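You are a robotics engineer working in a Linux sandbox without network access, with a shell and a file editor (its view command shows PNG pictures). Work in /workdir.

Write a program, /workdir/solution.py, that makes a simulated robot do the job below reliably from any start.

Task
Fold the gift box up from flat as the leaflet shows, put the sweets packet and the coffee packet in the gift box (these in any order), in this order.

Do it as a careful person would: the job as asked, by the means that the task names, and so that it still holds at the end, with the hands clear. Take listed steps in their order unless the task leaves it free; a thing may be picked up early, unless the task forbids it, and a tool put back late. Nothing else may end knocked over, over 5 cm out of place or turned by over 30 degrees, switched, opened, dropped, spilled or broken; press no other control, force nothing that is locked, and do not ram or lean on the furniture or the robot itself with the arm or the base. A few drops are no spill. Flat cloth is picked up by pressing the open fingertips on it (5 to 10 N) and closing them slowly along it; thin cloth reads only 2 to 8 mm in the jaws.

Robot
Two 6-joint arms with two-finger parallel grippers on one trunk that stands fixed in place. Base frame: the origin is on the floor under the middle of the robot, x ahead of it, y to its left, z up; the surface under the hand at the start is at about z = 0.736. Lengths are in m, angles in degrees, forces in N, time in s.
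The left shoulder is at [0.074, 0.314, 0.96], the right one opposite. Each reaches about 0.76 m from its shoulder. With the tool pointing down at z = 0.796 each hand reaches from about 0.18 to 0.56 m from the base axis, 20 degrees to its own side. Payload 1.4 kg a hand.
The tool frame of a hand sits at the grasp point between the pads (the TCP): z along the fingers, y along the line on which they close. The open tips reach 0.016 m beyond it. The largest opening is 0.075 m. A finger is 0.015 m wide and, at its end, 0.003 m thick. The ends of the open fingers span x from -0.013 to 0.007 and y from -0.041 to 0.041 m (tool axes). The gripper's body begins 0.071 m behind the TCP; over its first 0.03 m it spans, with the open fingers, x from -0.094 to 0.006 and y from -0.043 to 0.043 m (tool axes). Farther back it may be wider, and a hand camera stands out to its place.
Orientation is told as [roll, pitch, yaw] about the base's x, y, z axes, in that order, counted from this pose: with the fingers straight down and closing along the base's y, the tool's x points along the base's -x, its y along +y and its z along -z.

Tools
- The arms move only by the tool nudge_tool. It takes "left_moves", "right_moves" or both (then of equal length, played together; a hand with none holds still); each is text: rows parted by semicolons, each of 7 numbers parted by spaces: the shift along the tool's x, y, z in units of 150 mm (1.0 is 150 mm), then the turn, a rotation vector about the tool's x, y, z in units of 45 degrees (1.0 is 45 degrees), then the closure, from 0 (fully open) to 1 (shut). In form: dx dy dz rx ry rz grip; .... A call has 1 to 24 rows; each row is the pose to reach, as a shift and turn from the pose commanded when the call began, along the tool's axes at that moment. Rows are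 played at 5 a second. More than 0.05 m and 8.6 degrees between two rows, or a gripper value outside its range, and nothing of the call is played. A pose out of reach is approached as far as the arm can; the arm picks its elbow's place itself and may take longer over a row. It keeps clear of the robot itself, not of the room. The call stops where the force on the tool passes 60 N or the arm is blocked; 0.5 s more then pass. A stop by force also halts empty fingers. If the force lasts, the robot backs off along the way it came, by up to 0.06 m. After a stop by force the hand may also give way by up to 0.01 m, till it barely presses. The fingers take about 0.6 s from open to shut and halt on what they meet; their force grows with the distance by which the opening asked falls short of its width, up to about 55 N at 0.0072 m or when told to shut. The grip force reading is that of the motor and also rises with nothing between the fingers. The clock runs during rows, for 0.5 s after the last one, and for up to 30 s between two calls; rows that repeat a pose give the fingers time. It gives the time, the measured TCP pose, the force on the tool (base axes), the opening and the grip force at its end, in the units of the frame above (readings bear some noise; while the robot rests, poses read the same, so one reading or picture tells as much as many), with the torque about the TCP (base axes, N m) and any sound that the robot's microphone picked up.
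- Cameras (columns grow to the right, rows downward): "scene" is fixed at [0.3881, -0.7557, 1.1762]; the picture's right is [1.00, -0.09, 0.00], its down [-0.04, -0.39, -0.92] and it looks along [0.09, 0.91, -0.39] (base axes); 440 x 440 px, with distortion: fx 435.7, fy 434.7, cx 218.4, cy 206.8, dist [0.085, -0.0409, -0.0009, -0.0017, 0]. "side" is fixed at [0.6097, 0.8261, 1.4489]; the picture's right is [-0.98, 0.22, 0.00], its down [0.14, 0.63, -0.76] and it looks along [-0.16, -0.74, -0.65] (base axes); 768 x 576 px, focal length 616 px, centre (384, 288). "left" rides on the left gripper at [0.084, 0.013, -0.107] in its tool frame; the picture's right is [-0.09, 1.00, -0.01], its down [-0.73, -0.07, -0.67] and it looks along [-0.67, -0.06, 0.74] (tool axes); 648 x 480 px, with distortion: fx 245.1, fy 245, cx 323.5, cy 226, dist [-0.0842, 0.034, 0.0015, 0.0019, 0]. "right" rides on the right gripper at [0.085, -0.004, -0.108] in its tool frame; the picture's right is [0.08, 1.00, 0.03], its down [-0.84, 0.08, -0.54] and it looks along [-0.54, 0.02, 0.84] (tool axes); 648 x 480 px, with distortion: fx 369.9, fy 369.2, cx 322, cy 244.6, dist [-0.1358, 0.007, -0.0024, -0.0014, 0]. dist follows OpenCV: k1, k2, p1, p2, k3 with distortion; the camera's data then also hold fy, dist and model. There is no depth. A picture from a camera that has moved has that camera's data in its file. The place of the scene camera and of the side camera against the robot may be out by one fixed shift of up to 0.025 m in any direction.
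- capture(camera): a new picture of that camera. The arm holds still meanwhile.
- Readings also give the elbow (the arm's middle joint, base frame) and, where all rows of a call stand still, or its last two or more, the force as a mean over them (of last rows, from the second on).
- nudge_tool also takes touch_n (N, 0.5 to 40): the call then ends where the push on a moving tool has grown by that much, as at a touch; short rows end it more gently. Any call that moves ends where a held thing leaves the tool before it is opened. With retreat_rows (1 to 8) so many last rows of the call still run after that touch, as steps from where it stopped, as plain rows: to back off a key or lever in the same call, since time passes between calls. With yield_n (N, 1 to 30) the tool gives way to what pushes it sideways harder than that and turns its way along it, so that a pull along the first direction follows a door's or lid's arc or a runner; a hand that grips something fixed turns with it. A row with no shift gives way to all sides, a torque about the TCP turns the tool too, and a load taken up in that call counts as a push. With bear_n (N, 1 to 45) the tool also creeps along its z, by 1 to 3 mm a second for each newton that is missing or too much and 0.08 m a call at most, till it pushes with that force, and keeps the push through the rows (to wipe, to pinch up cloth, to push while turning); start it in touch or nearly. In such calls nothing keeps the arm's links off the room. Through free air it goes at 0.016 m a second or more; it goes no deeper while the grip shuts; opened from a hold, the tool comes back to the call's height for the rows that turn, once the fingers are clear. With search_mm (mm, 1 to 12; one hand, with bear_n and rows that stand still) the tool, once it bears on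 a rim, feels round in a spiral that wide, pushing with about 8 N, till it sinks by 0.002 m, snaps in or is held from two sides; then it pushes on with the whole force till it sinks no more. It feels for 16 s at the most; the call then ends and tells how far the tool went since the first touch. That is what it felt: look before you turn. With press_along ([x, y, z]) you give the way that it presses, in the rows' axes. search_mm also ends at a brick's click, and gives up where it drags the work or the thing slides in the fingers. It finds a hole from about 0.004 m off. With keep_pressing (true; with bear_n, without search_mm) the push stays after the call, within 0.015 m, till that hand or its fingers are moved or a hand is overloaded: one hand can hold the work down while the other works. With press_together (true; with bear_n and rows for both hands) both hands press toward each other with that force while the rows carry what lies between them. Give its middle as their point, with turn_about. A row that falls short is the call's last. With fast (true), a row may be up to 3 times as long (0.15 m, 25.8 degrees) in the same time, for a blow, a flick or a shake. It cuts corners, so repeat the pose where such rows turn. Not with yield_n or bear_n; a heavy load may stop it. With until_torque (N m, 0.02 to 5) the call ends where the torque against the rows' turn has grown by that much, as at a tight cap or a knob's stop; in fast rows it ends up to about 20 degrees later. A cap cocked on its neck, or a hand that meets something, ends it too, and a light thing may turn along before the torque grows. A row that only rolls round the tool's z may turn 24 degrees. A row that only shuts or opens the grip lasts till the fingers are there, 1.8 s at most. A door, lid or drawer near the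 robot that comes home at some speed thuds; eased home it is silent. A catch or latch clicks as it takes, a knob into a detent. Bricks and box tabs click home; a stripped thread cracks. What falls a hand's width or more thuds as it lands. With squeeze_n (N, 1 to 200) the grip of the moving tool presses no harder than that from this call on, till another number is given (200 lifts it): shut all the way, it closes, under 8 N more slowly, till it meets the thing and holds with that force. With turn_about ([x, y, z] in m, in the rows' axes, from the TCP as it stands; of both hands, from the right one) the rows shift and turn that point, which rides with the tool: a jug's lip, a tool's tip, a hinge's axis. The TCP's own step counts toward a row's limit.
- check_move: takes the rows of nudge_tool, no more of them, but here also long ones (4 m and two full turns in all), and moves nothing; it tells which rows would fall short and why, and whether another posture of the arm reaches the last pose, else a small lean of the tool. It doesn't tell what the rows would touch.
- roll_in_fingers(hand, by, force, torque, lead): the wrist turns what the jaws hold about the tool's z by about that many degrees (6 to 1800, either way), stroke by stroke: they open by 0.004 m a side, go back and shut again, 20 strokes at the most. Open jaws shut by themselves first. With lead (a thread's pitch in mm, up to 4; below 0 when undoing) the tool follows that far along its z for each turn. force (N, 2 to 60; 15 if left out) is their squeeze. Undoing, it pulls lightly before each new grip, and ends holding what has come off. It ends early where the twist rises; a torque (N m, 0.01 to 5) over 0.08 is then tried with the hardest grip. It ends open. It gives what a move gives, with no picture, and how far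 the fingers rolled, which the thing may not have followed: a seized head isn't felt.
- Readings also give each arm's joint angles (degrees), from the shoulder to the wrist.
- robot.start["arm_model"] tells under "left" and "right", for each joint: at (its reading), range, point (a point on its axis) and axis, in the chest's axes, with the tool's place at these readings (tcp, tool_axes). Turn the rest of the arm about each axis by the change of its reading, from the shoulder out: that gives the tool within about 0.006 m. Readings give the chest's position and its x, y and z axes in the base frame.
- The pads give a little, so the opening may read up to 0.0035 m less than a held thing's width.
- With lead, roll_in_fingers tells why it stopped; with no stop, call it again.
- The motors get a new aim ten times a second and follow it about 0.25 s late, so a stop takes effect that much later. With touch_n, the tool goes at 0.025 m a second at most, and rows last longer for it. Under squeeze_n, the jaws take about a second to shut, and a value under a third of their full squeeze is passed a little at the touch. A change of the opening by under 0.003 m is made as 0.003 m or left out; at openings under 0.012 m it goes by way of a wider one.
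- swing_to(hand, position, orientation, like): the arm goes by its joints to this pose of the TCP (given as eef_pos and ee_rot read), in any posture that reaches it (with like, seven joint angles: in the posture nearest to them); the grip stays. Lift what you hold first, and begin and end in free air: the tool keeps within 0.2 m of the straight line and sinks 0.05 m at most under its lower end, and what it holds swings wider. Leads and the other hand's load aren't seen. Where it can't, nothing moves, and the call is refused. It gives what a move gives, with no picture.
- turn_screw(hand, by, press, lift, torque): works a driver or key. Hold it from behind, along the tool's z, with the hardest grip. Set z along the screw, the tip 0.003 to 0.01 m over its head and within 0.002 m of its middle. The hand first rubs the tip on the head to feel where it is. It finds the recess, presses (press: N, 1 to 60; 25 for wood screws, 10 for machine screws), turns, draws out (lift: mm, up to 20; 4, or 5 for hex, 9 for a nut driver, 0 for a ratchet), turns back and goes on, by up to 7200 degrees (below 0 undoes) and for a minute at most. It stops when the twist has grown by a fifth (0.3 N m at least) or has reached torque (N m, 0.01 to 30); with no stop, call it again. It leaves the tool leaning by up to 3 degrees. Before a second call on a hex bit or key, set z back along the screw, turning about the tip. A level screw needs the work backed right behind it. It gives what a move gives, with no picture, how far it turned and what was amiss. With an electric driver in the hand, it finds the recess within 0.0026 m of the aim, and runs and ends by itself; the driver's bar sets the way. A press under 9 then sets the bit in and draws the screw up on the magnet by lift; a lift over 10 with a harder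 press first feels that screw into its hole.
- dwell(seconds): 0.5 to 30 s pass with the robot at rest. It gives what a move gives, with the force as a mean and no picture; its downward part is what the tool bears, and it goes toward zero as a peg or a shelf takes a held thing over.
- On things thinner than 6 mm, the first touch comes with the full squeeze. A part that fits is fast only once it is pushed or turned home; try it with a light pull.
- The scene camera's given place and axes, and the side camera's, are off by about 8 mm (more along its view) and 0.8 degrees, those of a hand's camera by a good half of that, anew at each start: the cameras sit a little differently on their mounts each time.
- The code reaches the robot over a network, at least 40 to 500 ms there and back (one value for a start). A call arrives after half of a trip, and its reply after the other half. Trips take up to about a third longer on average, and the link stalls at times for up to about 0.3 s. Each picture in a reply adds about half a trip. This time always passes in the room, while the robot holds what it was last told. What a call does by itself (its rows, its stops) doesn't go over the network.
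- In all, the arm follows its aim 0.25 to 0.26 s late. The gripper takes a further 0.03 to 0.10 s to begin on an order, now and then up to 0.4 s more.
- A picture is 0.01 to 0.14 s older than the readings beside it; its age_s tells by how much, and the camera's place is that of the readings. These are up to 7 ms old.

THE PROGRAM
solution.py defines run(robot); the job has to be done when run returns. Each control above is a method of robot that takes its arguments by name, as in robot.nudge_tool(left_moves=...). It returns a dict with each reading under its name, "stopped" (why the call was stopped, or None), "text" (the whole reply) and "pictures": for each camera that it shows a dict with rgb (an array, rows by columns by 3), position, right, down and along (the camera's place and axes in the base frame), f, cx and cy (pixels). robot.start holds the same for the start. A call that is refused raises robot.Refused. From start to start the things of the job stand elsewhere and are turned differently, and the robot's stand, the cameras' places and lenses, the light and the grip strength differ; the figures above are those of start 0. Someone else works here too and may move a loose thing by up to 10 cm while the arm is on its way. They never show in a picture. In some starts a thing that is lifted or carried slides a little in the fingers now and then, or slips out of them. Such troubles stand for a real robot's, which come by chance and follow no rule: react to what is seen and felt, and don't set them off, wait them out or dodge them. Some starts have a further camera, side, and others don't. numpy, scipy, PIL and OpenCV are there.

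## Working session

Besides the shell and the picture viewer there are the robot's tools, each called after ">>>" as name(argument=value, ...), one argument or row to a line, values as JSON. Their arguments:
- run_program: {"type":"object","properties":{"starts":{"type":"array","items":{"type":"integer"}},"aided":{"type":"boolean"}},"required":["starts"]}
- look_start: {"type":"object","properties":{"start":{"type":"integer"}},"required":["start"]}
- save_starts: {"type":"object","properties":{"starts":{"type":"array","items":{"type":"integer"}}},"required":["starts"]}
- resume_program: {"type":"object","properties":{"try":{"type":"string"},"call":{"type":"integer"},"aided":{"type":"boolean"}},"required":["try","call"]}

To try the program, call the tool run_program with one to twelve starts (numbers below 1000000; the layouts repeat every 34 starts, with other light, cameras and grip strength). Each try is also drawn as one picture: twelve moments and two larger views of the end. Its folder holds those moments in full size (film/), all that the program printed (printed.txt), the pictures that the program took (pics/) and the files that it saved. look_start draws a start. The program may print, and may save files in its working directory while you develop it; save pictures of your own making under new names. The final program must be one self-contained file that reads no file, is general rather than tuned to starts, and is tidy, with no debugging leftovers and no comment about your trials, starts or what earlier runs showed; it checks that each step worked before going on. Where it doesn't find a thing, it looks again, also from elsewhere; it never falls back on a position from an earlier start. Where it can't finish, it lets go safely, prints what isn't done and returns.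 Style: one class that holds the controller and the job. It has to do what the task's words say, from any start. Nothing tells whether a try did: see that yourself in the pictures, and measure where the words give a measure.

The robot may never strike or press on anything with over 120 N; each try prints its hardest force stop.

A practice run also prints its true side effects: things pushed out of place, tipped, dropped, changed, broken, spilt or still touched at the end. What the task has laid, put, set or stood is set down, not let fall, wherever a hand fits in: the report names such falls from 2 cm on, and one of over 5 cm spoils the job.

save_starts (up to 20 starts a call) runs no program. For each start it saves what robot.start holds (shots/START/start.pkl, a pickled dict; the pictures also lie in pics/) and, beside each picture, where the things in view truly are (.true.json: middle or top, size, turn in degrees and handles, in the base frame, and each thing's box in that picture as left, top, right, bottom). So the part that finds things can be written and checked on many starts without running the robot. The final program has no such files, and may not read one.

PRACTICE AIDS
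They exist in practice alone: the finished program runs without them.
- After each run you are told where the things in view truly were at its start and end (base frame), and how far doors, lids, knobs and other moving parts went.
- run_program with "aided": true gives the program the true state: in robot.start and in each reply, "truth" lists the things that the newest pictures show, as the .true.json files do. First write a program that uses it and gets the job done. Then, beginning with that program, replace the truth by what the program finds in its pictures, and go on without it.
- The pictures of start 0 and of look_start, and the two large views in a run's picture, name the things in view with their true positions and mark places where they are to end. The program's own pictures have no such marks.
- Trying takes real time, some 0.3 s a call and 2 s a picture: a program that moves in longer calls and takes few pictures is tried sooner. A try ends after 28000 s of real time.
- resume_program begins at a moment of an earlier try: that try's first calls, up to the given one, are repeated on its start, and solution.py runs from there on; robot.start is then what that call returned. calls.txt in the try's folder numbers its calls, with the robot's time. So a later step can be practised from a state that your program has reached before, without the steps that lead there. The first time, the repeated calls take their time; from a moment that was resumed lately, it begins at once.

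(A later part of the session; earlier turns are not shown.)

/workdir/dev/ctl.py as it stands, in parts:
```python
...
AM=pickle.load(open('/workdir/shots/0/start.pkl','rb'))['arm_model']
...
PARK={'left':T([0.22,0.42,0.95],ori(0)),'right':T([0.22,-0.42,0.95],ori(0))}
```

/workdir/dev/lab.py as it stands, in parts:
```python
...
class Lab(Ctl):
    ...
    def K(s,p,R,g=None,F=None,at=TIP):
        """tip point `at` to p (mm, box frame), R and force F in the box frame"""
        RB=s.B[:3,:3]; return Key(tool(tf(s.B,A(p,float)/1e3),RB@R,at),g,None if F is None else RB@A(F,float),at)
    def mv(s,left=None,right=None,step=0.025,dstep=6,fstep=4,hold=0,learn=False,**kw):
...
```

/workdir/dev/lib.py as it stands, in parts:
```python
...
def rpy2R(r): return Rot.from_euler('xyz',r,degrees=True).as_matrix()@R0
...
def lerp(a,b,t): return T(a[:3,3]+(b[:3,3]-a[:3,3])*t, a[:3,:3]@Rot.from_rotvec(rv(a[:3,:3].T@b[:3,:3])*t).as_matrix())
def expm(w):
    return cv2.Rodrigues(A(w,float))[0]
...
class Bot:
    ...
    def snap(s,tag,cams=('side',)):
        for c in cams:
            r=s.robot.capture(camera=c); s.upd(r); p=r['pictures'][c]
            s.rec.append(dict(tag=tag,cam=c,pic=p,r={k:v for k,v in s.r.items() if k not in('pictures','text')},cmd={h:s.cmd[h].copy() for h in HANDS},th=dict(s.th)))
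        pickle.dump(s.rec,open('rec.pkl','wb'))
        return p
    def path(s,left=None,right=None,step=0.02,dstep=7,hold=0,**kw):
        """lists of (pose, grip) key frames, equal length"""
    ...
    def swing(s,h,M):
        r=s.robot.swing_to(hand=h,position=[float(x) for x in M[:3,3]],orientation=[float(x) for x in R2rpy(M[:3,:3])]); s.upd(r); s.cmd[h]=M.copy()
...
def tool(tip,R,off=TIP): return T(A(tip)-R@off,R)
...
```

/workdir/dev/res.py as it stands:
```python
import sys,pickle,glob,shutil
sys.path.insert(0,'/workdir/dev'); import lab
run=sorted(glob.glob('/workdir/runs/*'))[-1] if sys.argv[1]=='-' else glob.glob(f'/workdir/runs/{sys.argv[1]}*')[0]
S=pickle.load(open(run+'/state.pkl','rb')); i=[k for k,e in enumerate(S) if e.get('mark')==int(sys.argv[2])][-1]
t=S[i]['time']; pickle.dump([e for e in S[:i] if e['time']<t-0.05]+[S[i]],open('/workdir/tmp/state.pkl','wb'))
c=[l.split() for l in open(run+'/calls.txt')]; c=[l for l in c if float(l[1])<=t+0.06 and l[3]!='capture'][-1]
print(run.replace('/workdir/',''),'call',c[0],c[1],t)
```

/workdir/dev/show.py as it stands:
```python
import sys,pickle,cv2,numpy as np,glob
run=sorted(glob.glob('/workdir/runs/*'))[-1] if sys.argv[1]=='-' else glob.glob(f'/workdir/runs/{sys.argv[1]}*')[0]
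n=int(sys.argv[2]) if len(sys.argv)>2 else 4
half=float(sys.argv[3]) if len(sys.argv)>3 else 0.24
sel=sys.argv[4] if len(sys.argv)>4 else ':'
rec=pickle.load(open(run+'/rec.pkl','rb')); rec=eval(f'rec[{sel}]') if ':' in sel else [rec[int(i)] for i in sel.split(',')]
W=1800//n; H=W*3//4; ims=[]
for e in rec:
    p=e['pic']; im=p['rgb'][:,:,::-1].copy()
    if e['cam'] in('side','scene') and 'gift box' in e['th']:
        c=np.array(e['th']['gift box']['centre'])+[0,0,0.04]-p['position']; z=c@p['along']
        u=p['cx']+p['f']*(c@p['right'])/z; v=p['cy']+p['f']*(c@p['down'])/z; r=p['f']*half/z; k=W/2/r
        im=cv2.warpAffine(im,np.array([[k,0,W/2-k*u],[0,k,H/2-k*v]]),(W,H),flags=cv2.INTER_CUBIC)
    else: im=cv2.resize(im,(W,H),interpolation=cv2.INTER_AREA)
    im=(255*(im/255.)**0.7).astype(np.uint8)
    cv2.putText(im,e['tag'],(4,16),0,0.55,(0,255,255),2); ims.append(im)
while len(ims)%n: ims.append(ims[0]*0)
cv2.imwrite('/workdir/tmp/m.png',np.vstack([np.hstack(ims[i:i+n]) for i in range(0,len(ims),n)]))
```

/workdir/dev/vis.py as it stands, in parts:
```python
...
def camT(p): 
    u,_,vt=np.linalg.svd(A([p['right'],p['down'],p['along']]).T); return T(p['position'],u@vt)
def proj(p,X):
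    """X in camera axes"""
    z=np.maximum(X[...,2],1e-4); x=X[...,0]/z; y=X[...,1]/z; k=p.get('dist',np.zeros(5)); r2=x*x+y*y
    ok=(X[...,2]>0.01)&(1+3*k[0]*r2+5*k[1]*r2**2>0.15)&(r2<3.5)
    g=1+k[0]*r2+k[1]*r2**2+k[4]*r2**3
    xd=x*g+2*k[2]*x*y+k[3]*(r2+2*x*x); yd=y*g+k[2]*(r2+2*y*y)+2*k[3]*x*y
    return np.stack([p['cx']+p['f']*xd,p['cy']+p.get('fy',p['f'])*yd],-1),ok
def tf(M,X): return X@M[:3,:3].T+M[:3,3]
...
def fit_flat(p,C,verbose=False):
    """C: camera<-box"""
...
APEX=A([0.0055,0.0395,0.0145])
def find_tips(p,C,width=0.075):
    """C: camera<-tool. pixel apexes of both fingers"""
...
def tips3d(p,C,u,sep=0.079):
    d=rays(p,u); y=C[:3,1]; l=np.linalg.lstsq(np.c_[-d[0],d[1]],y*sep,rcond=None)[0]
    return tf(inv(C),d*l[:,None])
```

View /workdir/tmp/m.png

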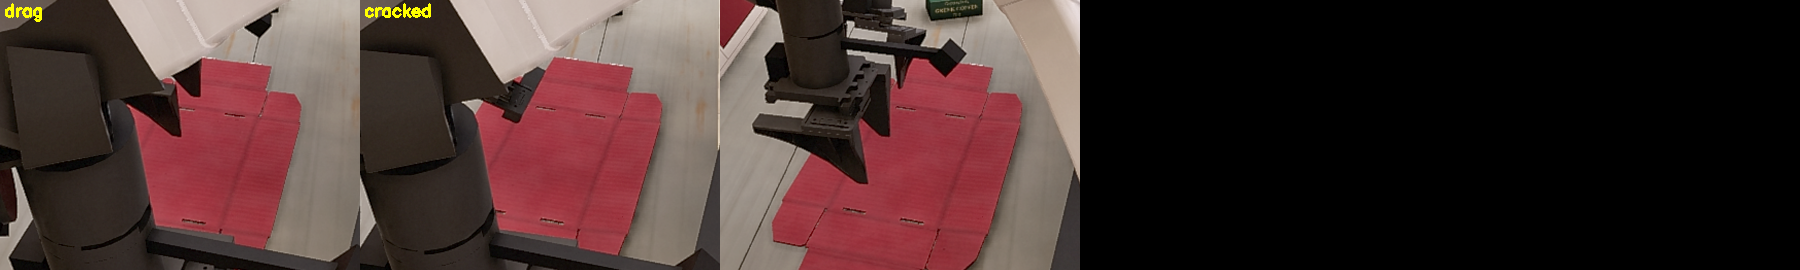

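```bash
cd /workdir
cat > solution.py <<'EOF'
import sys; sys.path.insert(0,'/workdir/dev')
from lab import *
import re
Ry=lambda a:rot([0,1,0],a); Rx=lambda a:rot([1,0,0],a)
def run(robot):
    b=Lab(robot); rng=np.random.default_rng(0)
    for h,sg in(('right',-1),('left',1)):
        o='left' if sg<0 else 'right'
        b.swing(o,PARK[o])
        for p,R in(((0,0,130),ori(0)),((-40,sg*60,110),ori(-sg*45,10)),((0,sg*70,130),ori(-sg*90,10)),((-60,sg*20,70),ori(-sg*90,25)),((40,sg*60,100),ori(0,20,-sg*15)),((-40,sg*130,60),Rx(-sg*30)@ori(0)),((-80,sg*30,90),ori(sg*30,-10))):
            b.mv(**{h:b.K(p,R)},step=0.04,dstep=8); b.snap('v',[h])
    b.swing('left',T([0.33,0.25,0.93],ori(0))); b.swing('right',T([0.33,-0.25,0.93],ori(0)))
    out=[]
    def row(h,M):
        D=inv(b.cmd[h])@M; return ' '.join(f'{x:.5f}' for x in [*(D[:3,3]/0.15),*(np.degrees(rv(D[:3,:3]))/45),g[h]])
    while len(out)<500:
        c=A([rng.uniform(0.28,0.42),rng.uniform(-0.06,0.06),0.85]); P={}; g={}; ok=True
        for h,sg in(('right',-1),('left',1)):
            R=Rx(-sg*rng.uniform(-10,40))@Ry(rng.uniform(-30,15))@ori(-sg*rng.uniform(-60,110)); g[h]=rng.choice([0,1])
            p=c+[rng.uniform(-.05,.05),0,rng.uniform(-.03,.03)]; P[h]=(tool(p+[0,sg*0.16,0],R),tool(p-[0,sg*0.02,0],R))
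            for M in P[h]: ok&=b.kin[h].ik(M,b.q(h),margin=0.05)[1]<1e-3
        if not ok: continue
        ts=np.linspace(0,1,23)
        r=robot.check_move(**{h+'_moves':'; '.join(row(h,lerp(*P[h],t)) for t in ts) for h in HANDS})
        out.append(dict(P=P,g=g,text=r['text']))
        if len(out)<4: b.log(r['text'][:900])
    pickle.dump(out,open('coll.pkl','wb'))
EOF
```

```text
(no output)
```

>>> run_program(
  starts=[29],
  aided=true,
)

```text
start 29: the program ran to its end; ended at 126 s after 532 calls; force stops 0; side effects: none; picture: runs/019_start29/film.png
truly, at the start (base frame, m): gift box middle [0.439, -0.029, 0.739], turned -73.0 degrees; sweets packet middle [0.351, 0.266, 0.753], turned 11.0 degrees; gift box inside top [0.443, -0.028, 0.74], turned -73.0 degrees; coffee packet middle [0.348, -0.41, 0.755], turned -43.0 degrees; gift box right front ear middle [0.389, -0.186, 0.739], turned to 0.0 degrees (shut 90.0, open 0.0); gift box right outer wall middle [0.48, -0.16, 0.739], turned to 0.0 degrees (shut 90.0, open 0.0); gift box right wall top middle [0.49, -0.191, 0.739], turned to 0.0 degrees (shut 90.0, open 0.0); gift box front wall middle [0.348, -0.058, 0.739], turned to 0.0 degrees (shut 90.0, open 0.0); gift box right inner wall middle [0.499, -0.222, 0.739], turned to 0.0 degrees (shut 90.0, open 0.0); gift box right back ear middle [0.569, -0.129, 0.739], turned to 0.0 degrees (shut 90.0, open 0.0); leaflet middle [0.679, -0.265, 0.87], turned -109.0 degrees; gift box left front ear middle [0.309, 0.071, 0.739], turned to 0.0 degrees (shut 90.0, open 0.0); gift box back wall middle [0.53, -0.001, 0.739], turned to 0.0 degrees (shut 90.0, open 0.0); gift box left inner wall middle [0.379, 0.163, 0.739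], turned to 0.0 degrees (shut 90.0, open 0.0); gift box left outer wall middle [0.398, 0.102, 0.739], turned to 0.0 degrees (shut 90.0, open 0.0); gift box left wall top middle [0.388, 0.133, 0.739], turned to 0.0 degrees (shut 90.0, open 0.0)
truly, at the end (base frame, m): gift box middle [0.439, -0.029, 0.739], turned -73.0 degrees; sweets packet middle [0.351, 0.266, 0.753], turned 11.0 degrees; gift box inside top [0.443, -0.028, 0.74], turned -73.0 degrees; coffee packet middle [0.348, -0.41, 0.755], turned -43.0 degrees; gift box left inner wall middle [0.379, 0.163, 0.739], turned to 0.0 degrees (shut 90.0, open 0.0); gift box right front ear middle [0.389, -0.186, 0.739], turned to 0.0 degrees (shut 90.0, open 0.0); gift box left wall top middle [0.388, 0.133, 0.739], turned to 0.0 degrees (shut 90.0, open 0.0); gift box left outer wall middle [0.398, 0.102, 0.739], turned to 0.0 degrees (shut 90.0, open 0.0); gift box left front ear middle [0.309, 0.071, 0.739], turned to 0.0 degrees (shut 90.0, open 0.0); gift box right wall top middle [0.49, -0.191, 0.739], turned to 0.0 degrees (shut 90.0, open 0.0); gift box right inner wall middle [0.499, -0.222, 0.739], turned to 0.0 degrees (shut 90.0, open 0.0); gift box right outer wall middle [0.48, -0.16, 0.739], turned to 0.0 degrees (shut 90.0, open 0.0); gift box left back ear middle [0.489, 0.128, 0.739], turned to 0.0 degrees (shut 90.0, open 0.0); gift box front wall middle [0.348, -0.058, 0.739], turned to 0.0 degrees (shut 90.0, open 0.0); gift box right back ear middle [0.569, -0.129, 0.739], turned to 0.0 degrees (shut 90.0, open 0.0); gift box back wall middle [0.53, -0.001, 0.739], turned to 0.0 degrees (shut 90.0, open 0.0)
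truly, parts that move: gift box right front ear turns from 90 (shut) to 0 (open) degrees: 0 at the start, 0 to 0 on the way, 0 at the end; gift box right outer wall turns from 90 (shut) to 0 (open) degrees: 0 at the start, 0 to 0 on the way, 0 at the end; gift box right wall top turns from 90 (shut) to 0 (open) degrees: 0 at the start, 0 to 0 on the way, 0 at the end; gift box front wall turns from 90 (shut) to 0 (open) degrees: 0 at the start, 0 to 0 on the way, 0 at the end; gift box right inner wall turns from 90 (shut) to 0 (open) degrees: 0 at the start, 0 to 0 on the way, 0 at the end; gift box right back ear turns from 90 (shut) to 0 (open) degrees: 0 at the start, 0 to 0 on the way, 0 at the end; gift box left front ear turns from 90 (shut) to 0 (open) degrees: 0 at the start, 0 to 0 on the way, 0 at the end; gift box back wall turns from 90 (shut) to 0 (open) degrees: 0 at the start, 0 to 0 on the way, 0 at the end
```

```bash
cd /workdir; d=$(ls -d runs/* | tail -1); cat $d/log.txt; python3 dev/show.py - 5 0.2
```

```text
   ik short left 0.0036 [37. 66. 25. 85. 90. 55.]
left hand would fall short: row 11, 12 (row 11: the arm would meet the other arm; short by 0.009 m and 0.0 degrees; another posture of the arm reaches the last pose)
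right hand would fall short: row 10, 11 (row 10: the arm would meet the other arm; short by 0.007 m and 0.0 degrees; another posture of the arm reaches the last pose)
every row is in reach
left hand would fall short: row 19, 20, 21 (row 19: the arm would meet the other arm; short by 0.007 m and 0.0 degrees; another posture of the arm reaches the last pose)
right hand would fall short: row 20, 21 (row 20: the arm would meet the other arm; short by 0.008 m and 0.0 degrees; another posture of the arm reaches the last pose)
```

View /workdir/tmp/m.png

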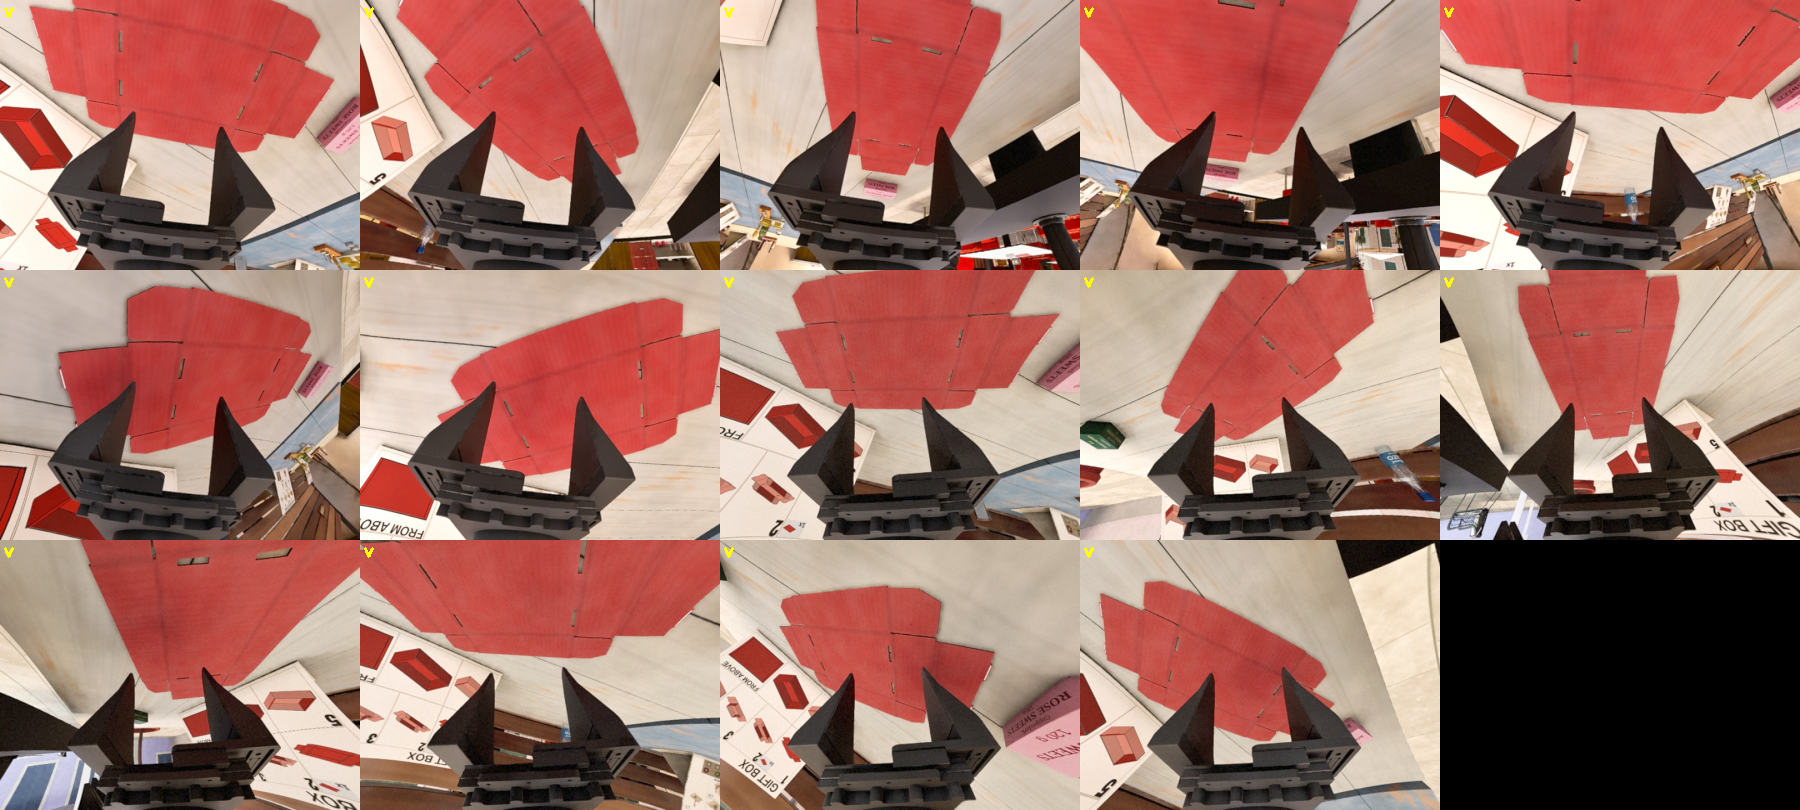

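```bash
cd /workdir; cat > dev/coll.py <<'EOF'
from ctl import *
import re
KIN={h:Kin(AM[h]) for h in HANDS}
def caps(h,M,g,q,p):
    """capsules (a,b,r) of one arm"""
    _,J,P=KIN[h].fk(q,True); X=J[3:].T; t=lambda *v:tf(M,A(v,float)); w=0.0375*(1-g); C=[]
    for s in(-1,1):
        C+=[(t(-0.003,s*w,0.01),t(-0.003,s*(w+p[0]),-0.07),p[1]),(t(-0.003,s*w,0.0),t(p[2],s*(w+p[3]),p[4]),p[5])]
        C+=[(t(p[6],s*p[7],p[8]),t(p[9],s*p[7],p[8]),p[10])]
    C+=[(t(-0.046,0,p[11]),t(-0.046,0,p[12]),p[13]),(t(-0.02,0,-0.12),t(p[14],0,p[15]),p[16]),(t(p[17],0,p[18]),t(p[17],0,p[18]+1e-4),p[19])]
    n=np.cross(X[3],X[4]); w5=P[4]
    C+=[(w5+X[4]*p[20],w5+X[4]*p[21],p[22]),(P[3]+X[3]*p[23],P[3]-X[3]*p[23],p[24]),(P[3],w5,p[25]),(P[2]+n*0,P[3],p[26])]
    return A([c[0] for c in C]),A([c[1] for c in C]),A([c[2] for c in C])
def segd(a,b,c,d):
    a=a[:,None];u=(b[:,None]-a);c=c[None];v=d[None]-c;w=a-c
    uu=(u*u).sum(-1);vv=(v*v).sum(-1);uv=(u*v).sum(-1);uw=(u*w).sum(-1);vw=(v*w).sum(-1)
    s=np.clip((uv*vw-vv*uw)/(uu*vv-uv**2+1e-14),0,1); t=np.clip((uv*s+vw)/vv,0,1); s=np.clip((uv*t-uw)/uu,0,1)
    return np.linalg.norm(w+u*s[...,None]-v*t[...,None],axis=-1)
P0=A([0.008,0.012,-0.08,0.008,-0.07,0.018,-0.085,0.03,-0.087,0.0,0.022,-0.10,-0.17,0.04,0.07,-0.11,0.012,0.088,-0.112,0.028,-0.03,0.03,0.04,0.02,0.04,0.035,0.035])
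try: PF=np.load('/workdir/dev/coll.npy')
except Exception: PF=P0
def gap(S,p=None,full=False):
    p=PF if p is None else p
    a,b,r=caps('left',*S['left'],p); c,d,s=caps('right',*S['right'],p); D=segd(a,b,c,d)-r[:,None]-s[None]
    return (D.min(),np.unravel_index(D.argmin(),D.shape)) if full else D.min()
if __name__=='__main__':
    from scipy.optimize import least_squares
    D=pickle.load(open('/workdir/runs/019_start29/coll.pkl','rb')); E=[]
    for e in D:
        m=re.findall(r'\(row (\d+): ([^;]*); short by ([\d.]+)',e['text'])
        if any('other arm' not in x[1] for x in m): continue
        if m:
            k=min(int(x[0]) for x in m)
            if k<2: continue
            t=(k-1-0.5)/22
        else: t=1
        S={}
        for h in HANDS: M=lerp(*e['P'][h],t); S[h]=(M,e['g'][h],KIN[h].ik(M,None)[0])
        E.append((S,bool(m)))
    print(len(E),sum(e[1] for e in E))
    fk0={h:KIN[h].fk for h in HANDS}; cache={}
    for h in HANDS: KIN[h].fk=(lambda q,full,h=h:cache.get((h,q.tobytes())) or cache.setdefault((h,q.tobytes()),fk0[h](q,True)))
    def res(p): return np.r_[[gap(S,p) if c else min(0,gap(S,p)) for S,c in E],(p-P0)*0.1]
    print('init',np.percentile(res(P0)[:len(E)],[2,10,50,90,98]).round(3))
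    p=least_squares(res,P0,loss='soft_l1',f_scale=0.004,max_nfev=25,diff_step=1e-3,x_scale=0.01).x
    print(np.percentile(res(p)[:len(E)],[1,5,25,50,75,95,99]).round(4)); print(p.round(3)); np.save('/workdir/dev/coll.npy',p)
EOF
cd dev; time python3 coll.py
```

```text
497 191
init [-0.075 -0.065 -0.035 -0.013 -0.003]
[-0.0114 -0.0089 -0.003   0.      0.0021  0.0335  0.0498]
[ 0.003  0.004 -0.083  0.018 -0.073 -0.05  -0.1    0.023 -0.075  0.025
 -0.054 -0.11  -0.167 -0.167  0.216 -0.145  0.003  0.091 -0.111 -0.015
 -0.1    0.155  0.006  0.009  0.007 -0.001  0.003]
real	1m33.037s
user	1m19.268s
sys	0m0.323s
```

```bash
cd /workdir; cat > tmp/cal.py <<'EOF'
import sys; sys.path.insert(0,'/workdir/dev')
from ctl import *
from scipy.optimize import least_squares
rec=pickle.load(open('runs/019_start29/rec.pkl','rb')); kin={h:Kin(AM[h]) for h in HANDS}
th=rec[0]['th']; d=A(th['left inner wall']['pivot'])-th['right inner wall']['pivot']; yaw=np.degrees(np.arctan2(d[1],d[0]))%180
B=T([0.439,-0.029,0.737],rot([0,0,1],yaw-90)); print(yaw,th['gift box'])
V=[]
for e in rec:
    h=e['cam'];p=e['pic'];r=e['r']; M=T(r[h+'_eef_pos'],rpy2R(r[h+'_ee_rot'])); q=kin[h].ik(M,np.radians(A(r[h+'_joint angles'])[[0,1,3,4,5,6]]))[0]
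    X=inv(M)@camT(p); o=fit_flat(p,inv(camT(p))@B); u=find_tips(p,inv(X))
    print(h,np.degrees(q).round(),o[1].round(2),o[2],'cam err mm',((B@inv(o[0])-camT(p))[:3,3]*1e3).round(1),'tips',None if u is None else (u.round(1).ravel(),((tips3d(p,inv(X),u).mean(0)-APEX*[1,0,1])*1e3).round(1)))
    V.append((h,q,X,o[0],o[3],u,p))
def se(x): return T(x[:3],expm(x[3:]))
def run(sel,tips=True,sag=False):
    def unpack(x): return {'left':(x[:6],x[6:12]),'right':(x[12:18],x[18:24])},T(B[:3,3]+x[24:27],rot([0,0,1],np.degrees(x[27]))@B[:3,:3])
    def err(x,v):
        h,q,X,C,H,u,p=v; D,Bx=unpack(x); Cm=inv(kin[h].fk(q+D[h][0])@X@se(D[h][1]))@Bx; E=inv(X@se(D[h][1]))
        Mt=Bx@inv(C)@E; Mm=kin[h].fk(q+D[h][0]); return np.r_[tf(Mt,TIP)-tf(Mm,TIP),rv(Mt[:3,:3]@Mm[:3,:3].T)]
    def res(x):
        D,_=unpack(x); o=[]
        for i in sel:
            o+=list(err(x,V[i])/([.0015]*3+[.007]*3)); h,q,X,C,H,u,p=V[i]
            if tips and u is not None: o+=list((proj(p,tf(inv(X@se(D[h][1])),A([APEX*[1,-1,1],APEX])))[0]-u).ravel()/3)
        for h in HANDS: o+=list(D[h][0]/0.035)+list(D[h][1]/([.004]*3+[.008]*3))
        return A(o+list(x[24:]/0.1))
    x=least_squares(res,np.zeros(28),loss='soft_l1').x; D,_=unpack(x)
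    for h in HANDS: print(h,np.degrees(D[h][0]).round(1),(D[h][1][:3]*1e3).round(1),np.degrees(D[h][1][3:]).round(1))
    print('box',(x[24:27]*1e3).round(1),np.degrees(x[27]).round(2))
    E=A([err(x,v) for v in V]); print((E[:,:3]*1e3).round(1).T); print(np.degrees(E[:,3:]).round(1).T)
np.set_printoptions(linewidth=200,suppress=True)
run(range(14)); run(range(14),False); run([0,2,5,7,9,12])
EOF
python3 tmp/cal.py
```

```text
107.49232452511042 {'name': 'gift box', 'centre': [0.439, -0.029, 0.739], 'size': [0.216, 0.133, 0.003], 'yaw': -73.0, 'tilt': 0, 'foot_top_z': [0.737, 0.74]}
right [35. 61. 34. 83. 90. 17.] 0.16 198 cam err mm [ 5.2 -2.  -0.6] tips (array([239.5, 197.5, 398.3, 224.5]), array([ 3.6, -1.2, -1. ]))
right [ 30.  34.  87.  52.  85. -30.] 0.11 211 cam err mm [ 3.7 -0.3  2.8] tips (array([239.5, 197.5, 398.3, 225.5]), array([-1.7, -2.3,  1.2]))
right [ 28.  42.  68.  68.  80. -79.] 0.1 188 cam err mm [2.7 2.9 3.5] tips (array([239.5, 197.5, 398.3, 225.5]), array([ 0.8, -0.6,  0.5]))
right [ 30.  33. 100.  44.  67. -76.] 0.1 161 cam err mm [ 4.  -3.3  1.6] tips (array([239.5, 197.5, 398.3, 225.5]), array([-3.6, -7. ,  1.4]))
right [22. 41. 79. 38. 76.  4.] 0.1 146 cam err mm [2.4 0.1 2.5] tips (array([239.7, 197.5, 398.3, 225.5]), array([ 2. , -0.4,  1.2]))
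right [  7.  50.  77.  58.  61. -11.] 0.16 251 cam err mm [ 5.4 -0.5  1.7] tips (array([239.4, 197.5, 398.2, 225.5]), array([ 2.6,  1.4, -0.4]))
right [28. 43. 78. 66. 83. 40.] 0.14 222 cam err mm [ 4.3 -2.5 -0.3] tips (array([239.7, 197.5, 398.3, 225.5]), array([ 0.5, -0.9,  1.3]))
left [37. 64. 27. 83. 89. 55.] 0.16 219 cam err mm [-0.7 -4.7 -7.1] tips (array([235.3, 236.5, 366.7, 226.5]), array([0.6, 1.4, 1.1]))
left [41. 38. 81. 52. 92. 14.] 0.13 236 cam err mm [-8.3 -6.3 -4.2] tips (array([235.3, 236.5, 366.7, 226.5]), array([-3.7,  0.2,  1.3]))
left [ 37.  40.  71.  60.  84. -34.] 0.11 213 cam err mm [-9.1 -5.6 -0.1] tips (array([235.4, 236.5, 366.7, 226.5]), array([ 1.1, -0.5,  0.9]))
left [ 44.  35.  97.  28.  78. -27.] 0.12 176 cam err mm [-7.7 -3.5 -1.2] tips (array([235.3, 236.5, 366.7, 226.5]), array([-8. ,  3.5,  1.8]))
left [31. 33. 93. 29. 94. 44.] 0.12 151 cam err mm [-6.3 -7.8 -1.9] tips (array([235.4, 236.5, 366.2, 225.5]), array([0. , 0.8, 0.8]))
left [ 20.  25. 123.  14.  68.  42.] 0.2 251 cam err mm [-7.  -6.1 -3.1] tips (array([235.4, 236.5, 366.7, 226.5]), array([-1.1, -6. , -0.7]))
left [39. 42. 80. 56. 80. 84.] 0.16 244 cam err mm [-6.6 -6.3 -3.7] tips (array([235.4, 236.5, 366.5, 225.5]), array([0.2, 5.8, 1.4]))
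left [ 1.8 -0.5  0.7 -2.7  2.   0.7] [-0.9 -0.5 -1.7] [-0.2 -0.1  0.1]
right [-1.  -0.   0.3  1.   1.4  0.4] [-0.7  1.8  0. ] [0.2 0.6 0.3]
box [ 0.2 -8.9  0.9] -1.79
[[ 0.4 -1.1 -0.5  0.7 -1.6  1.3  0.7  5.2 -0.6 -0.6  0.1 -1.1  0.   0.3]
 [-1.8  0.1  2.2 -1.8  1.2 -0.  -0.1  3.4  0.3 -2.8  0.7 -2.3 -0.1  0.6]
 [-2.  -0.8  0.8 -1.2  1.3  0.4  0.6 -2.4 -0.2  1.1 -1.5  0.9  0.6  0.5]]
[[-0.1 -0.3 -0.1 -0.3 -0.2  0.2  0.2  0.  -0.  -0.4  0.3 -0.2  0.2  0. ]
 [ 0.2  0.2 -0.2  0.1  0.  -0.6 -0.4 -0.2  0.2 -0.2  0.  -0.   0.1 -0.2]
 [-0.3  0.1  0.1 -0.   0.3 -0.2 -0.1  0.2  0.2  0.  -0.  -0.6 -0.  -0.1]]
left [ 1.8 -0.5  0.8 -2.8  2.   0.6] [-1.3  0.4 -2. ] [-0.2 -0.1 -0. ]
right [-1.   0.   0.2  1.1  1.4  0.3] [-0.1  2.1 -0.1] [0.2 0.6 0.3]
box [ 0.3 -8.5  1.4] -1.8
[[ 0.4 -0.9 -0.2  0.9 -1.6  1.   0.2  4.6 -0.6 -0.2  0.5 -1.1 -0.  -0.3]
 [-2.   0.1  2.7 -1.3  1.2  0.1 -0.3  3.5  0.7 -2.3  0.9 -2.5 -0.5  0.2]
 [-1.9 -0.8  0.8 -1.1  1.2  0.3  0.7 -2.4 -0.2  1.1 -1.6  0.8  0.6  0.6]]
[[-0.1 -0.3 -0.  -0.3 -0.2  0.2  0.2  0.  -0.  -0.4  0.3 -0.2  0.2  0. ]
 [ 0.2  0.2 -0.2  0.1  0.  -0.6 -0.3 -0.2  0.2 -0.2  0.  -0.   0.2 -0.2]
 [-0.3  0.1  0.1 -0.   0.3 -0.3 -0.1  0.2  0.2  0.  -0.  -0.6 -0.  -0.1]]
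left [ 1.4  0.   0.6 -3.1  1.7  0.2] [-0.1 -0.1  2.2] [-0.3  0.1  0.1]
right [-1.3  0.9 -0.5  0.9  1.   0.1] [-0.7  1.8  2.6] [0.1 0.2 0.2]
box [ 4.1 -7.8 -4.5] -1.93
[[-0.  -2.3 -0.1  1.2 -3.4  0.2  0.3  3.5 -2.7 -1.7 -1.1 -2.9 -0.4  0.7]
 [-0.8 -1.2  0.2 -4.4  1.8  0.9  1.6  0.9  0.7 -0.2  4.  -4.9 -1.1 -1.9]
 [-1.3 -1.5  0.5 -2.8  0.4  0.5  0.6 -1.4 -0.3  1.1 -2.7  0.2  0.1  1.3]]
[[-0.1 -0.5 -0.6 -0.8 -0.2  0.2  0.3 -0.1 -0.  -0.2  0.5 -0.4  0.2  0. ]
 [ 0.2  0.4 -0.   0.2  0.1 -0.5 -0.5 -0.3  0.2 -0.1  0.2 -0.1  0.2 -0.4]
 [-0.2  0.2  0.2  0.2  0.4 -0.1 -0.1  0.1  0.1 -0.1 -0.2 -0.8 -0.2 -0.2]]
```

```bash
cd /workdir; cat > tmp/c2.py <<'EOF'
import sys; sys.path.insert(0,'/workdir/dev')
from coll import *
import collections
D=pickle.load(open('/workdir/runs/019_start29/coll.pkl','rb')); E=[]
names=['fin','slant','rail']*2+['body','rod','cam','j5','j4','l45','fore']
st=collections.defaultdict(list)
for e in D:
    m=re.findall(r'\(row (\d+): ([^;]*); short by ([\d.]+)',e['text'])
    if any('other arm' not in x[1] for x in m): continue
    k=min(int(x[0]) for x in m) if m else 0
    t=(k-1.5)/22 if m else 1
    S={}
    for h in HANDS: M=lerp(*e['P'][h],t); S[h]=(M,e['g'][h],KIN[h].ik(M,None)[0])
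    g,(i,j)=gap(S,P0,True); st[(bool(m),)+tuple(sorted([names[i],names[j]]))].append(g)
for k in sorted(st): print(k,len(st[k]),(np.percentile(st[k],[0,25,50,75,100])*1e3).round())
print(collections.Counter(e['text'][:22] for e in D))
EOF
python3 tmp/c2.py
sed -i "s|M=T(r\[h+'_eef_pos'\],rpy2R(r\[h+'_ee_rot'\])); q=|S0=pickle.load(open('shots/29/start.pkl','rb')); M=camT(p)@inv(camT(S0['pictures'][h]))@T(S0[h+'_eef_pos'],rpy2R(S0[h+'_ee_rot'])); q=|; s|^    print(h,np.degrees(q).round(),o.*|    print(h,p['age_s'] if 'age_s' in p else '',((M[:3,3]-r[h+'_eef_pos'])*1e3).round(1),((tips3d(p,inv(X),u).mean(0)-APEX*[1,0,1])*1e3).round(1))|" tmp/cal.py; python3 tmp/cal.py
```

```text
(False, 'body', 'body') 20 [-80. -72. -67. -61. -50.]
(False, 'body', 'cam') 11 [-60. -47. -43. -41. -21.]
(False, 'body', 'fin') 2 [-43. -42. -40. -38. -36.]
(False, 'body', 'j4') 1 [-39. -39. -39. -39. -39.]
(False, 'body', 'j5') 26 [-79. -70. -64. -49. -24.]
(False, 'body', 'l45') 1 [-71. -71. -71. -71. -71.]
(False, 'body', 'rail') 28 [-61. -57. -53. -48. -31.]
(False, 'body', 'rod') 10 [-52. -48. -44. -42. -41.]
(False, 'body', 'slant') 15 [-57. -51. -46. -41. -27.]
(False, 'cam', 'cam') 1 [-13. -13. -13. -13. -13.]
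(False, 'cam', 'j5') 2 [-56. -50. -45. -39. -33.]
(False, 'cam', 'rail') 10 [-45. -41. -35. -30.  -6.]
(False, 'cam', 'rod') 3 [-40. -35. -30. -28. -27.]
(False, 'cam', 'slant') 3 [-39. -38. -37. -33. -28.]
(False, 'fin', 'rail') 5 [-33. -28. -26. -21. -15.]
(False, 'fin', 'slant') 15 [-29. -27. -25. -20. -15.]
(False, 'fore', 'fore') 9 [-68. -66. -62. -56. -48.]
(False, 'fore', 'j4') 11 [-66. -58. -56. -43. -34.]
(False, 'fore', 'j5') 5 [-49. -46. -40. -34. -27.]
(False, 'fore', 'l45') 10 [-69. -68. -59. -43. -33.]
(False, 'j4', 'j4') 10 [-80. -69. -63. -55. -40.]
(False, 'j4', 'j5') 10 [-70. -67. -59. -53. -38.]
(False, 'j4', 'l45') 3 [-71. -64. -57. -54. -51.]
(False, 'j5', 'j5') 12 [-79. -72. -65. -59. -37.]
(False, 'j5', 'l45') 15 [-73. -69. -63. -57. -46.]
(False, 'j5', 'rail') 5 [-48. -46. -41. -39. -34.]
(False, 'j5', 'slant') 1 [-41. -41. -41. -41. -41.]
(False, 'l45', 'l45') 1 [-64. -64. -64. -64. -64.]
(False, 'rail', 'rail') 23 [-42. -36. -33. -19.  26.]
(False, 'rail', 'rod') 5 [-33. -32. -30. -28. -14.]
(False, 'rail', 'slant') 24 [-39. -36. -31. -28.  -6.]
(False, 'rod', 'slant') 2 [-28. -28. -28. -28. -28.]
(False, 'slant', 'slant') 7 [-36. -33. -30. -29. -24.]
(True, 'body', 'cam') 10 [-50. -39. -31. -26. -21.]
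(True, 'body', 'fin') 2 [-37. -35. -34. -32. -30.]
(True, 'body', 'j5') 2 [-17. -15. -13. -12. -10.]
(True, 'body', 'rail') 3 [-38. -38. -37. -32. -28.]
(True, 'body', 'rod') 1 [-39. -39. -39. -39. -39.]
(True, 'body', 'slant') 5 [-39. -37. -35. -34. -27.]
(True, 'cam', 'cam') 4 [-40. -35. -30. -26. -25.]
(True, 'cam', 'j5') 3 [-32. -28. -24. -20. -16.]
(True, 'cam', 'rail') 11 [-44. -38. -33. -22. -13.]
(True, 'cam', 'rod') 3 [-23. -19. -15. -14. -14.]
(True, 'cam', 'slant') 1 [-35. -35. -35. -35. -35.]
(True, 'fin', 'rail') 5 [-30. -28. -27. -17. -12.]
(True, 'fin', 'slant') 4 [-28. -24. -23. -21. -15.]
(True, 'fore', 'j4') 2 [-20. -14.  -8.  -2.   4.]
(True, 'j4', 'j5') 8 [-19. -18. -16. -14.  -9.]
(True, 'j5', 'j5') 44 [-23. -15. -11.  -4.   0.]
(True, 'j5', 'rail') 8 [-19. -12.  -9.  -4.  19.]
(True, 'j5', 'slant') 1 [-0. -0. -0. -0. -0.]
(True, 'rail', 'rail') 30 [-42. -38. -28. -20.  -8.]
(True, 'rail', 'rod') 1 [-29. -29. -29. -29. -29.]
(True, 'rail', 'slant') 31 [-38. -33. -28. -19. -11.]
(True, 'rod', 'slant') 2 [-29. -28. -27. -25. -24.]
(True, 'slant', 'slant') 10 [-36. -32. -27. -20.  -6.]
Counter({'every row is in reach': 306, 'left hand would fall s': 188, 'right hand would fall ': 6})
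107.49232452511042 {'name': 'gift box', 'centre': [0.439, -0.029, 0.739], 'size': [0.216, 0.133, 0.003], 'yaw': -73.0, 'tilt': 0, 'foot_top_z': [0.737, 0.74]}
right 0.044 [-2.1 -1.4  2. ] [ 1.  -0.5  1.1]
right 0.021 [2.8 1.4 0.1] [ 0.9 -0.5  0.8]
right 0.039 [0.1 0.1 0.4] [ 0.9 -0.5  0.8]
right 0.02 [4.6 5.7 1.1] [ 0.9 -0.5  0.8]
right 0.021 [-1.  -0.2 -0.6] [ 0.8 -0.4  1. ]
right 0.036 [-1.8  0.3  1.9] [ 1.  -0.5  0.8]
right 0.024 [ 0.2 -0.4 -0.3] [ 0.8 -0.4  1. ]
left 0.047 [-1.   0.5 -0.7] [-0.4  0.4  0.4]
left 0.041 [ 2.9 -1.6 -0.4] [-0.4  0.4  0.4]
left 0.045 [-1.   1.  -0.7] [-0.5  0.4  0.5]
left 0.049 [ 4.8 -6.   1.5] [-0.4  0.4  0.4]
left 0.038 [-0.6  0.3  0. ] [-0.4  0.3  1.1]
left 0.04 [ 2.1 -4.1  3.7] [-0.2  0.4  0.7]
left 0.025 [-3.8  2.9 -0.7] [-0.3  0.4  0.8]
left [ 1.9 -0.6  0.8 -2.7  2.   0.9] [-0.2 -0.3 -1.1] [-0.2 -0.2  0.2]
right [-0.9 -0.1  0.4  1.   1.4  0.5] [-1.4  1.9 -0. ] [0.2 0.6 0.2]
box [ 0.1 -8.8  1. ] -1.8
[[ 0.4 -1.2 -0.7  0.7 -1.5  1.2  1.   5.2 -0.8 -0.7  0.  -1.2  0.   0.8]
 [-1.7 -0.1  1.6 -2.3  1.3  0.1  0.2  3.2  0.4 -2.2  1.4 -2.6 -0.2  0. ]
 [-2.2 -0.9  0.8 -1.2  1.3  0.6  0.6 -2.4 -0.2  1.  -1.8  0.8  0.9  0.6]]
[[-0.1 -0.3 -0.1 -0.3 -0.2  0.2  0.2  0.   0.  -0.4  0.4 -0.2  0.3  0. ]
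 [ 0.2  0.2 -0.1  0.1  0.  -0.7 -0.4 -0.2  0.2 -0.2  0.  -0.   0.1 -0.2]
 [-0.3  0.1  0.1  0.   0.3 -0.3 -0.1  0.2  0.2  0.  -0.1 -0.6 -0.  -0.1]]
left [ 1.8 -0.5  0.8 -2.7  2.   0.5] [-1.3  0.4 -2. ] [-0.2 -0.1 -0. ]
right [-1.   0.   0.2  1.1  1.4  0.3] [ 0.   2.1 -0.1] [0.2 0.5 0.4]
box [ 0.3 -8.5  1.5] -1.81
[[ 0.4 -0.9 -0.2  0.9 -1.6  1.   0.2  4.6 -0.6 -0.3  0.5 -1.1 -0.1 -0.2]
 [-1.9  0.1  2.7 -1.3  1.1  0.1 -0.3  3.5  0.7 -2.4  1.  -2.5 -0.4  0.1]
 [-1.9 -0.8  0.9 -1.1  1.3  0.3  0.7 -2.3 -0.2  1.1 -1.6  0.8  0.5  0.6]]
[[-0.1 -0.3 -0.  -0.3 -0.2  0.2  0.2  0.  -0.  -0.4  0.3 -0.2  0.3  0. ]
 [ 0.2  0.2 -0.2  0.1  0.  -0.6 -0.3 -0.2  0.1 -0.2  0.  -0.   0.1 -0.2]
 [-0.3  0.1  0.1 -0.   0.3 -0.3 -0.1  0.2  0.2  0.1 -0.1 -0.6 -0.1 -0.1]]
left [ 1.4 -0.   0.6 -3.1  1.7  0.2] [-0.8 -0.4  1.8] [-0.3  0.1  0.2]
right [-1.3  0.9 -0.5  0.9  1.   0.1] [-0.4  1.6  1.9] [0.1 0.2 0.2]
box [ 3.7 -8.1 -4.1] -1.93
[[ 0.3 -2.2 -0.5  0.7 -3.1  0.4  0.4  3.3 -2.3 -1.2 -0.6 -3.  -0.6  0.2]
 [-1.1 -1.1  0.5 -4.   1.5  0.7  0.8  1.5  0.8 -0.9  3.4 -4.3 -0.6 -1.3]
 [-1.3 -1.5  0.6 -2.6  0.6  0.4  0.5 -1.3  0.1  1.4 -2.4  0.4 -0.1  1.3]]
[[-0.1 -0.6 -0.6 -0.8 -0.2  0.2  0.3 -0.  -0.  -0.2  0.5 -0.4  0.2  0.1]
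 [ 0.2  0.4 -0.   0.2  0.1 -0.5 -0.5 -0.3  0.2 -0.1  0.2 -0.1  0.3 -0.4]
 [-0.2  0.2  0.2  0.2  0.3 -0.1 -0.1  0.1  0.1 -0.1 -0.2 -0.8 -0.2 -0.2]]
```

```bash
cd /workdir/dev; python3 - <<'EOF'
s=open('coll.py').read()
s=s.replace("        else: t=1\n","        else: continue\n")
s=s.replace("P0=A([0.008,0.012,-0.08,0.008,-0.07,0.018,-0.085,0.03,-0.087,0.0,0.022,-0.10,-0.17,0.04,0.07,-0.11,0.012,0.088,-0.112,0.028,-0.03,0.03,0.04,0.02,0.04,0.035,0.035])",
"P0=A([0.008,0.008,-0.08,0.006,-0.07,0.008,-0.085,0.03,-0.087,0.0,0.012,-0.10,-0.17,0.03,0.07,-0.11,0.006,0.088,-0.112,0.018,-0.03,0.03,0.034,0.02,0.034,0.03,0.03])")
s=s.replace("(p-P0)*0.1]","(p-P0)*0.25]").replace("p=least_squares(res,P0,","p=least_squares(res,P0,bounds=(P0-0.03+0.027*np.isin(range(27),[1,5,10,16]),P0+0.03),")
s=s.replace("t=(k-1-0.5)/22","t=(k-1-0.75)/22")
open('coll.py','w').write(s)
EOF
python3 coll.py
cd ..; python3 - <<'EOF'
import sys; sys.path.insert(0,'dev')
from coll import *
import lab
S=pickle.load(open('runs/018_start4/state.pkl','rb'))[-1]['d']
print(gap({h:(S['cmd'][h],S['grip'][h],S['qc'][h]) for h in HANDS},full=True))
print(gap({h:(KIN[h].fk(S['qt'][h]),S['grip'][h],S['qt'][h]) for h in HANDS},full=True))
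for h in HANDS: print(S['cmd'][h][:3,3],KIN[h].fk(S['qt'][h])[:3,3])
EOF
```

```text
191 191
init [-0.022 -0.017 -0.002  0.011  0.017]
[-0.0134 -0.0094 -0.0045 -0.001   0.0023  0.0089  0.0253]
[ 0.012  0.005 -0.082  0.011 -0.052  0.005 -0.086  0.029 -0.103 -0.004
  0.009 -0.111 -0.17   0.016  0.058 -0.107  0.003  0.089 -0.135  0.005
 -0.036  0.035  0.034  0.004  0.043  0.034  0.036]
(np.float64(0.009699378248200644), (np.int64(9), np.int64(1)))
(np.float64(0.016408227262793208), (np.int64(9), np.int64(2)))
[0.34355846 0.09274727 0.70976367] [0.35536719 0.06403315 0.75113339]
[ 0.41797719 -0.05630359  0.77765264] [ 0.41429971 -0.05970017  0.77190022]
```

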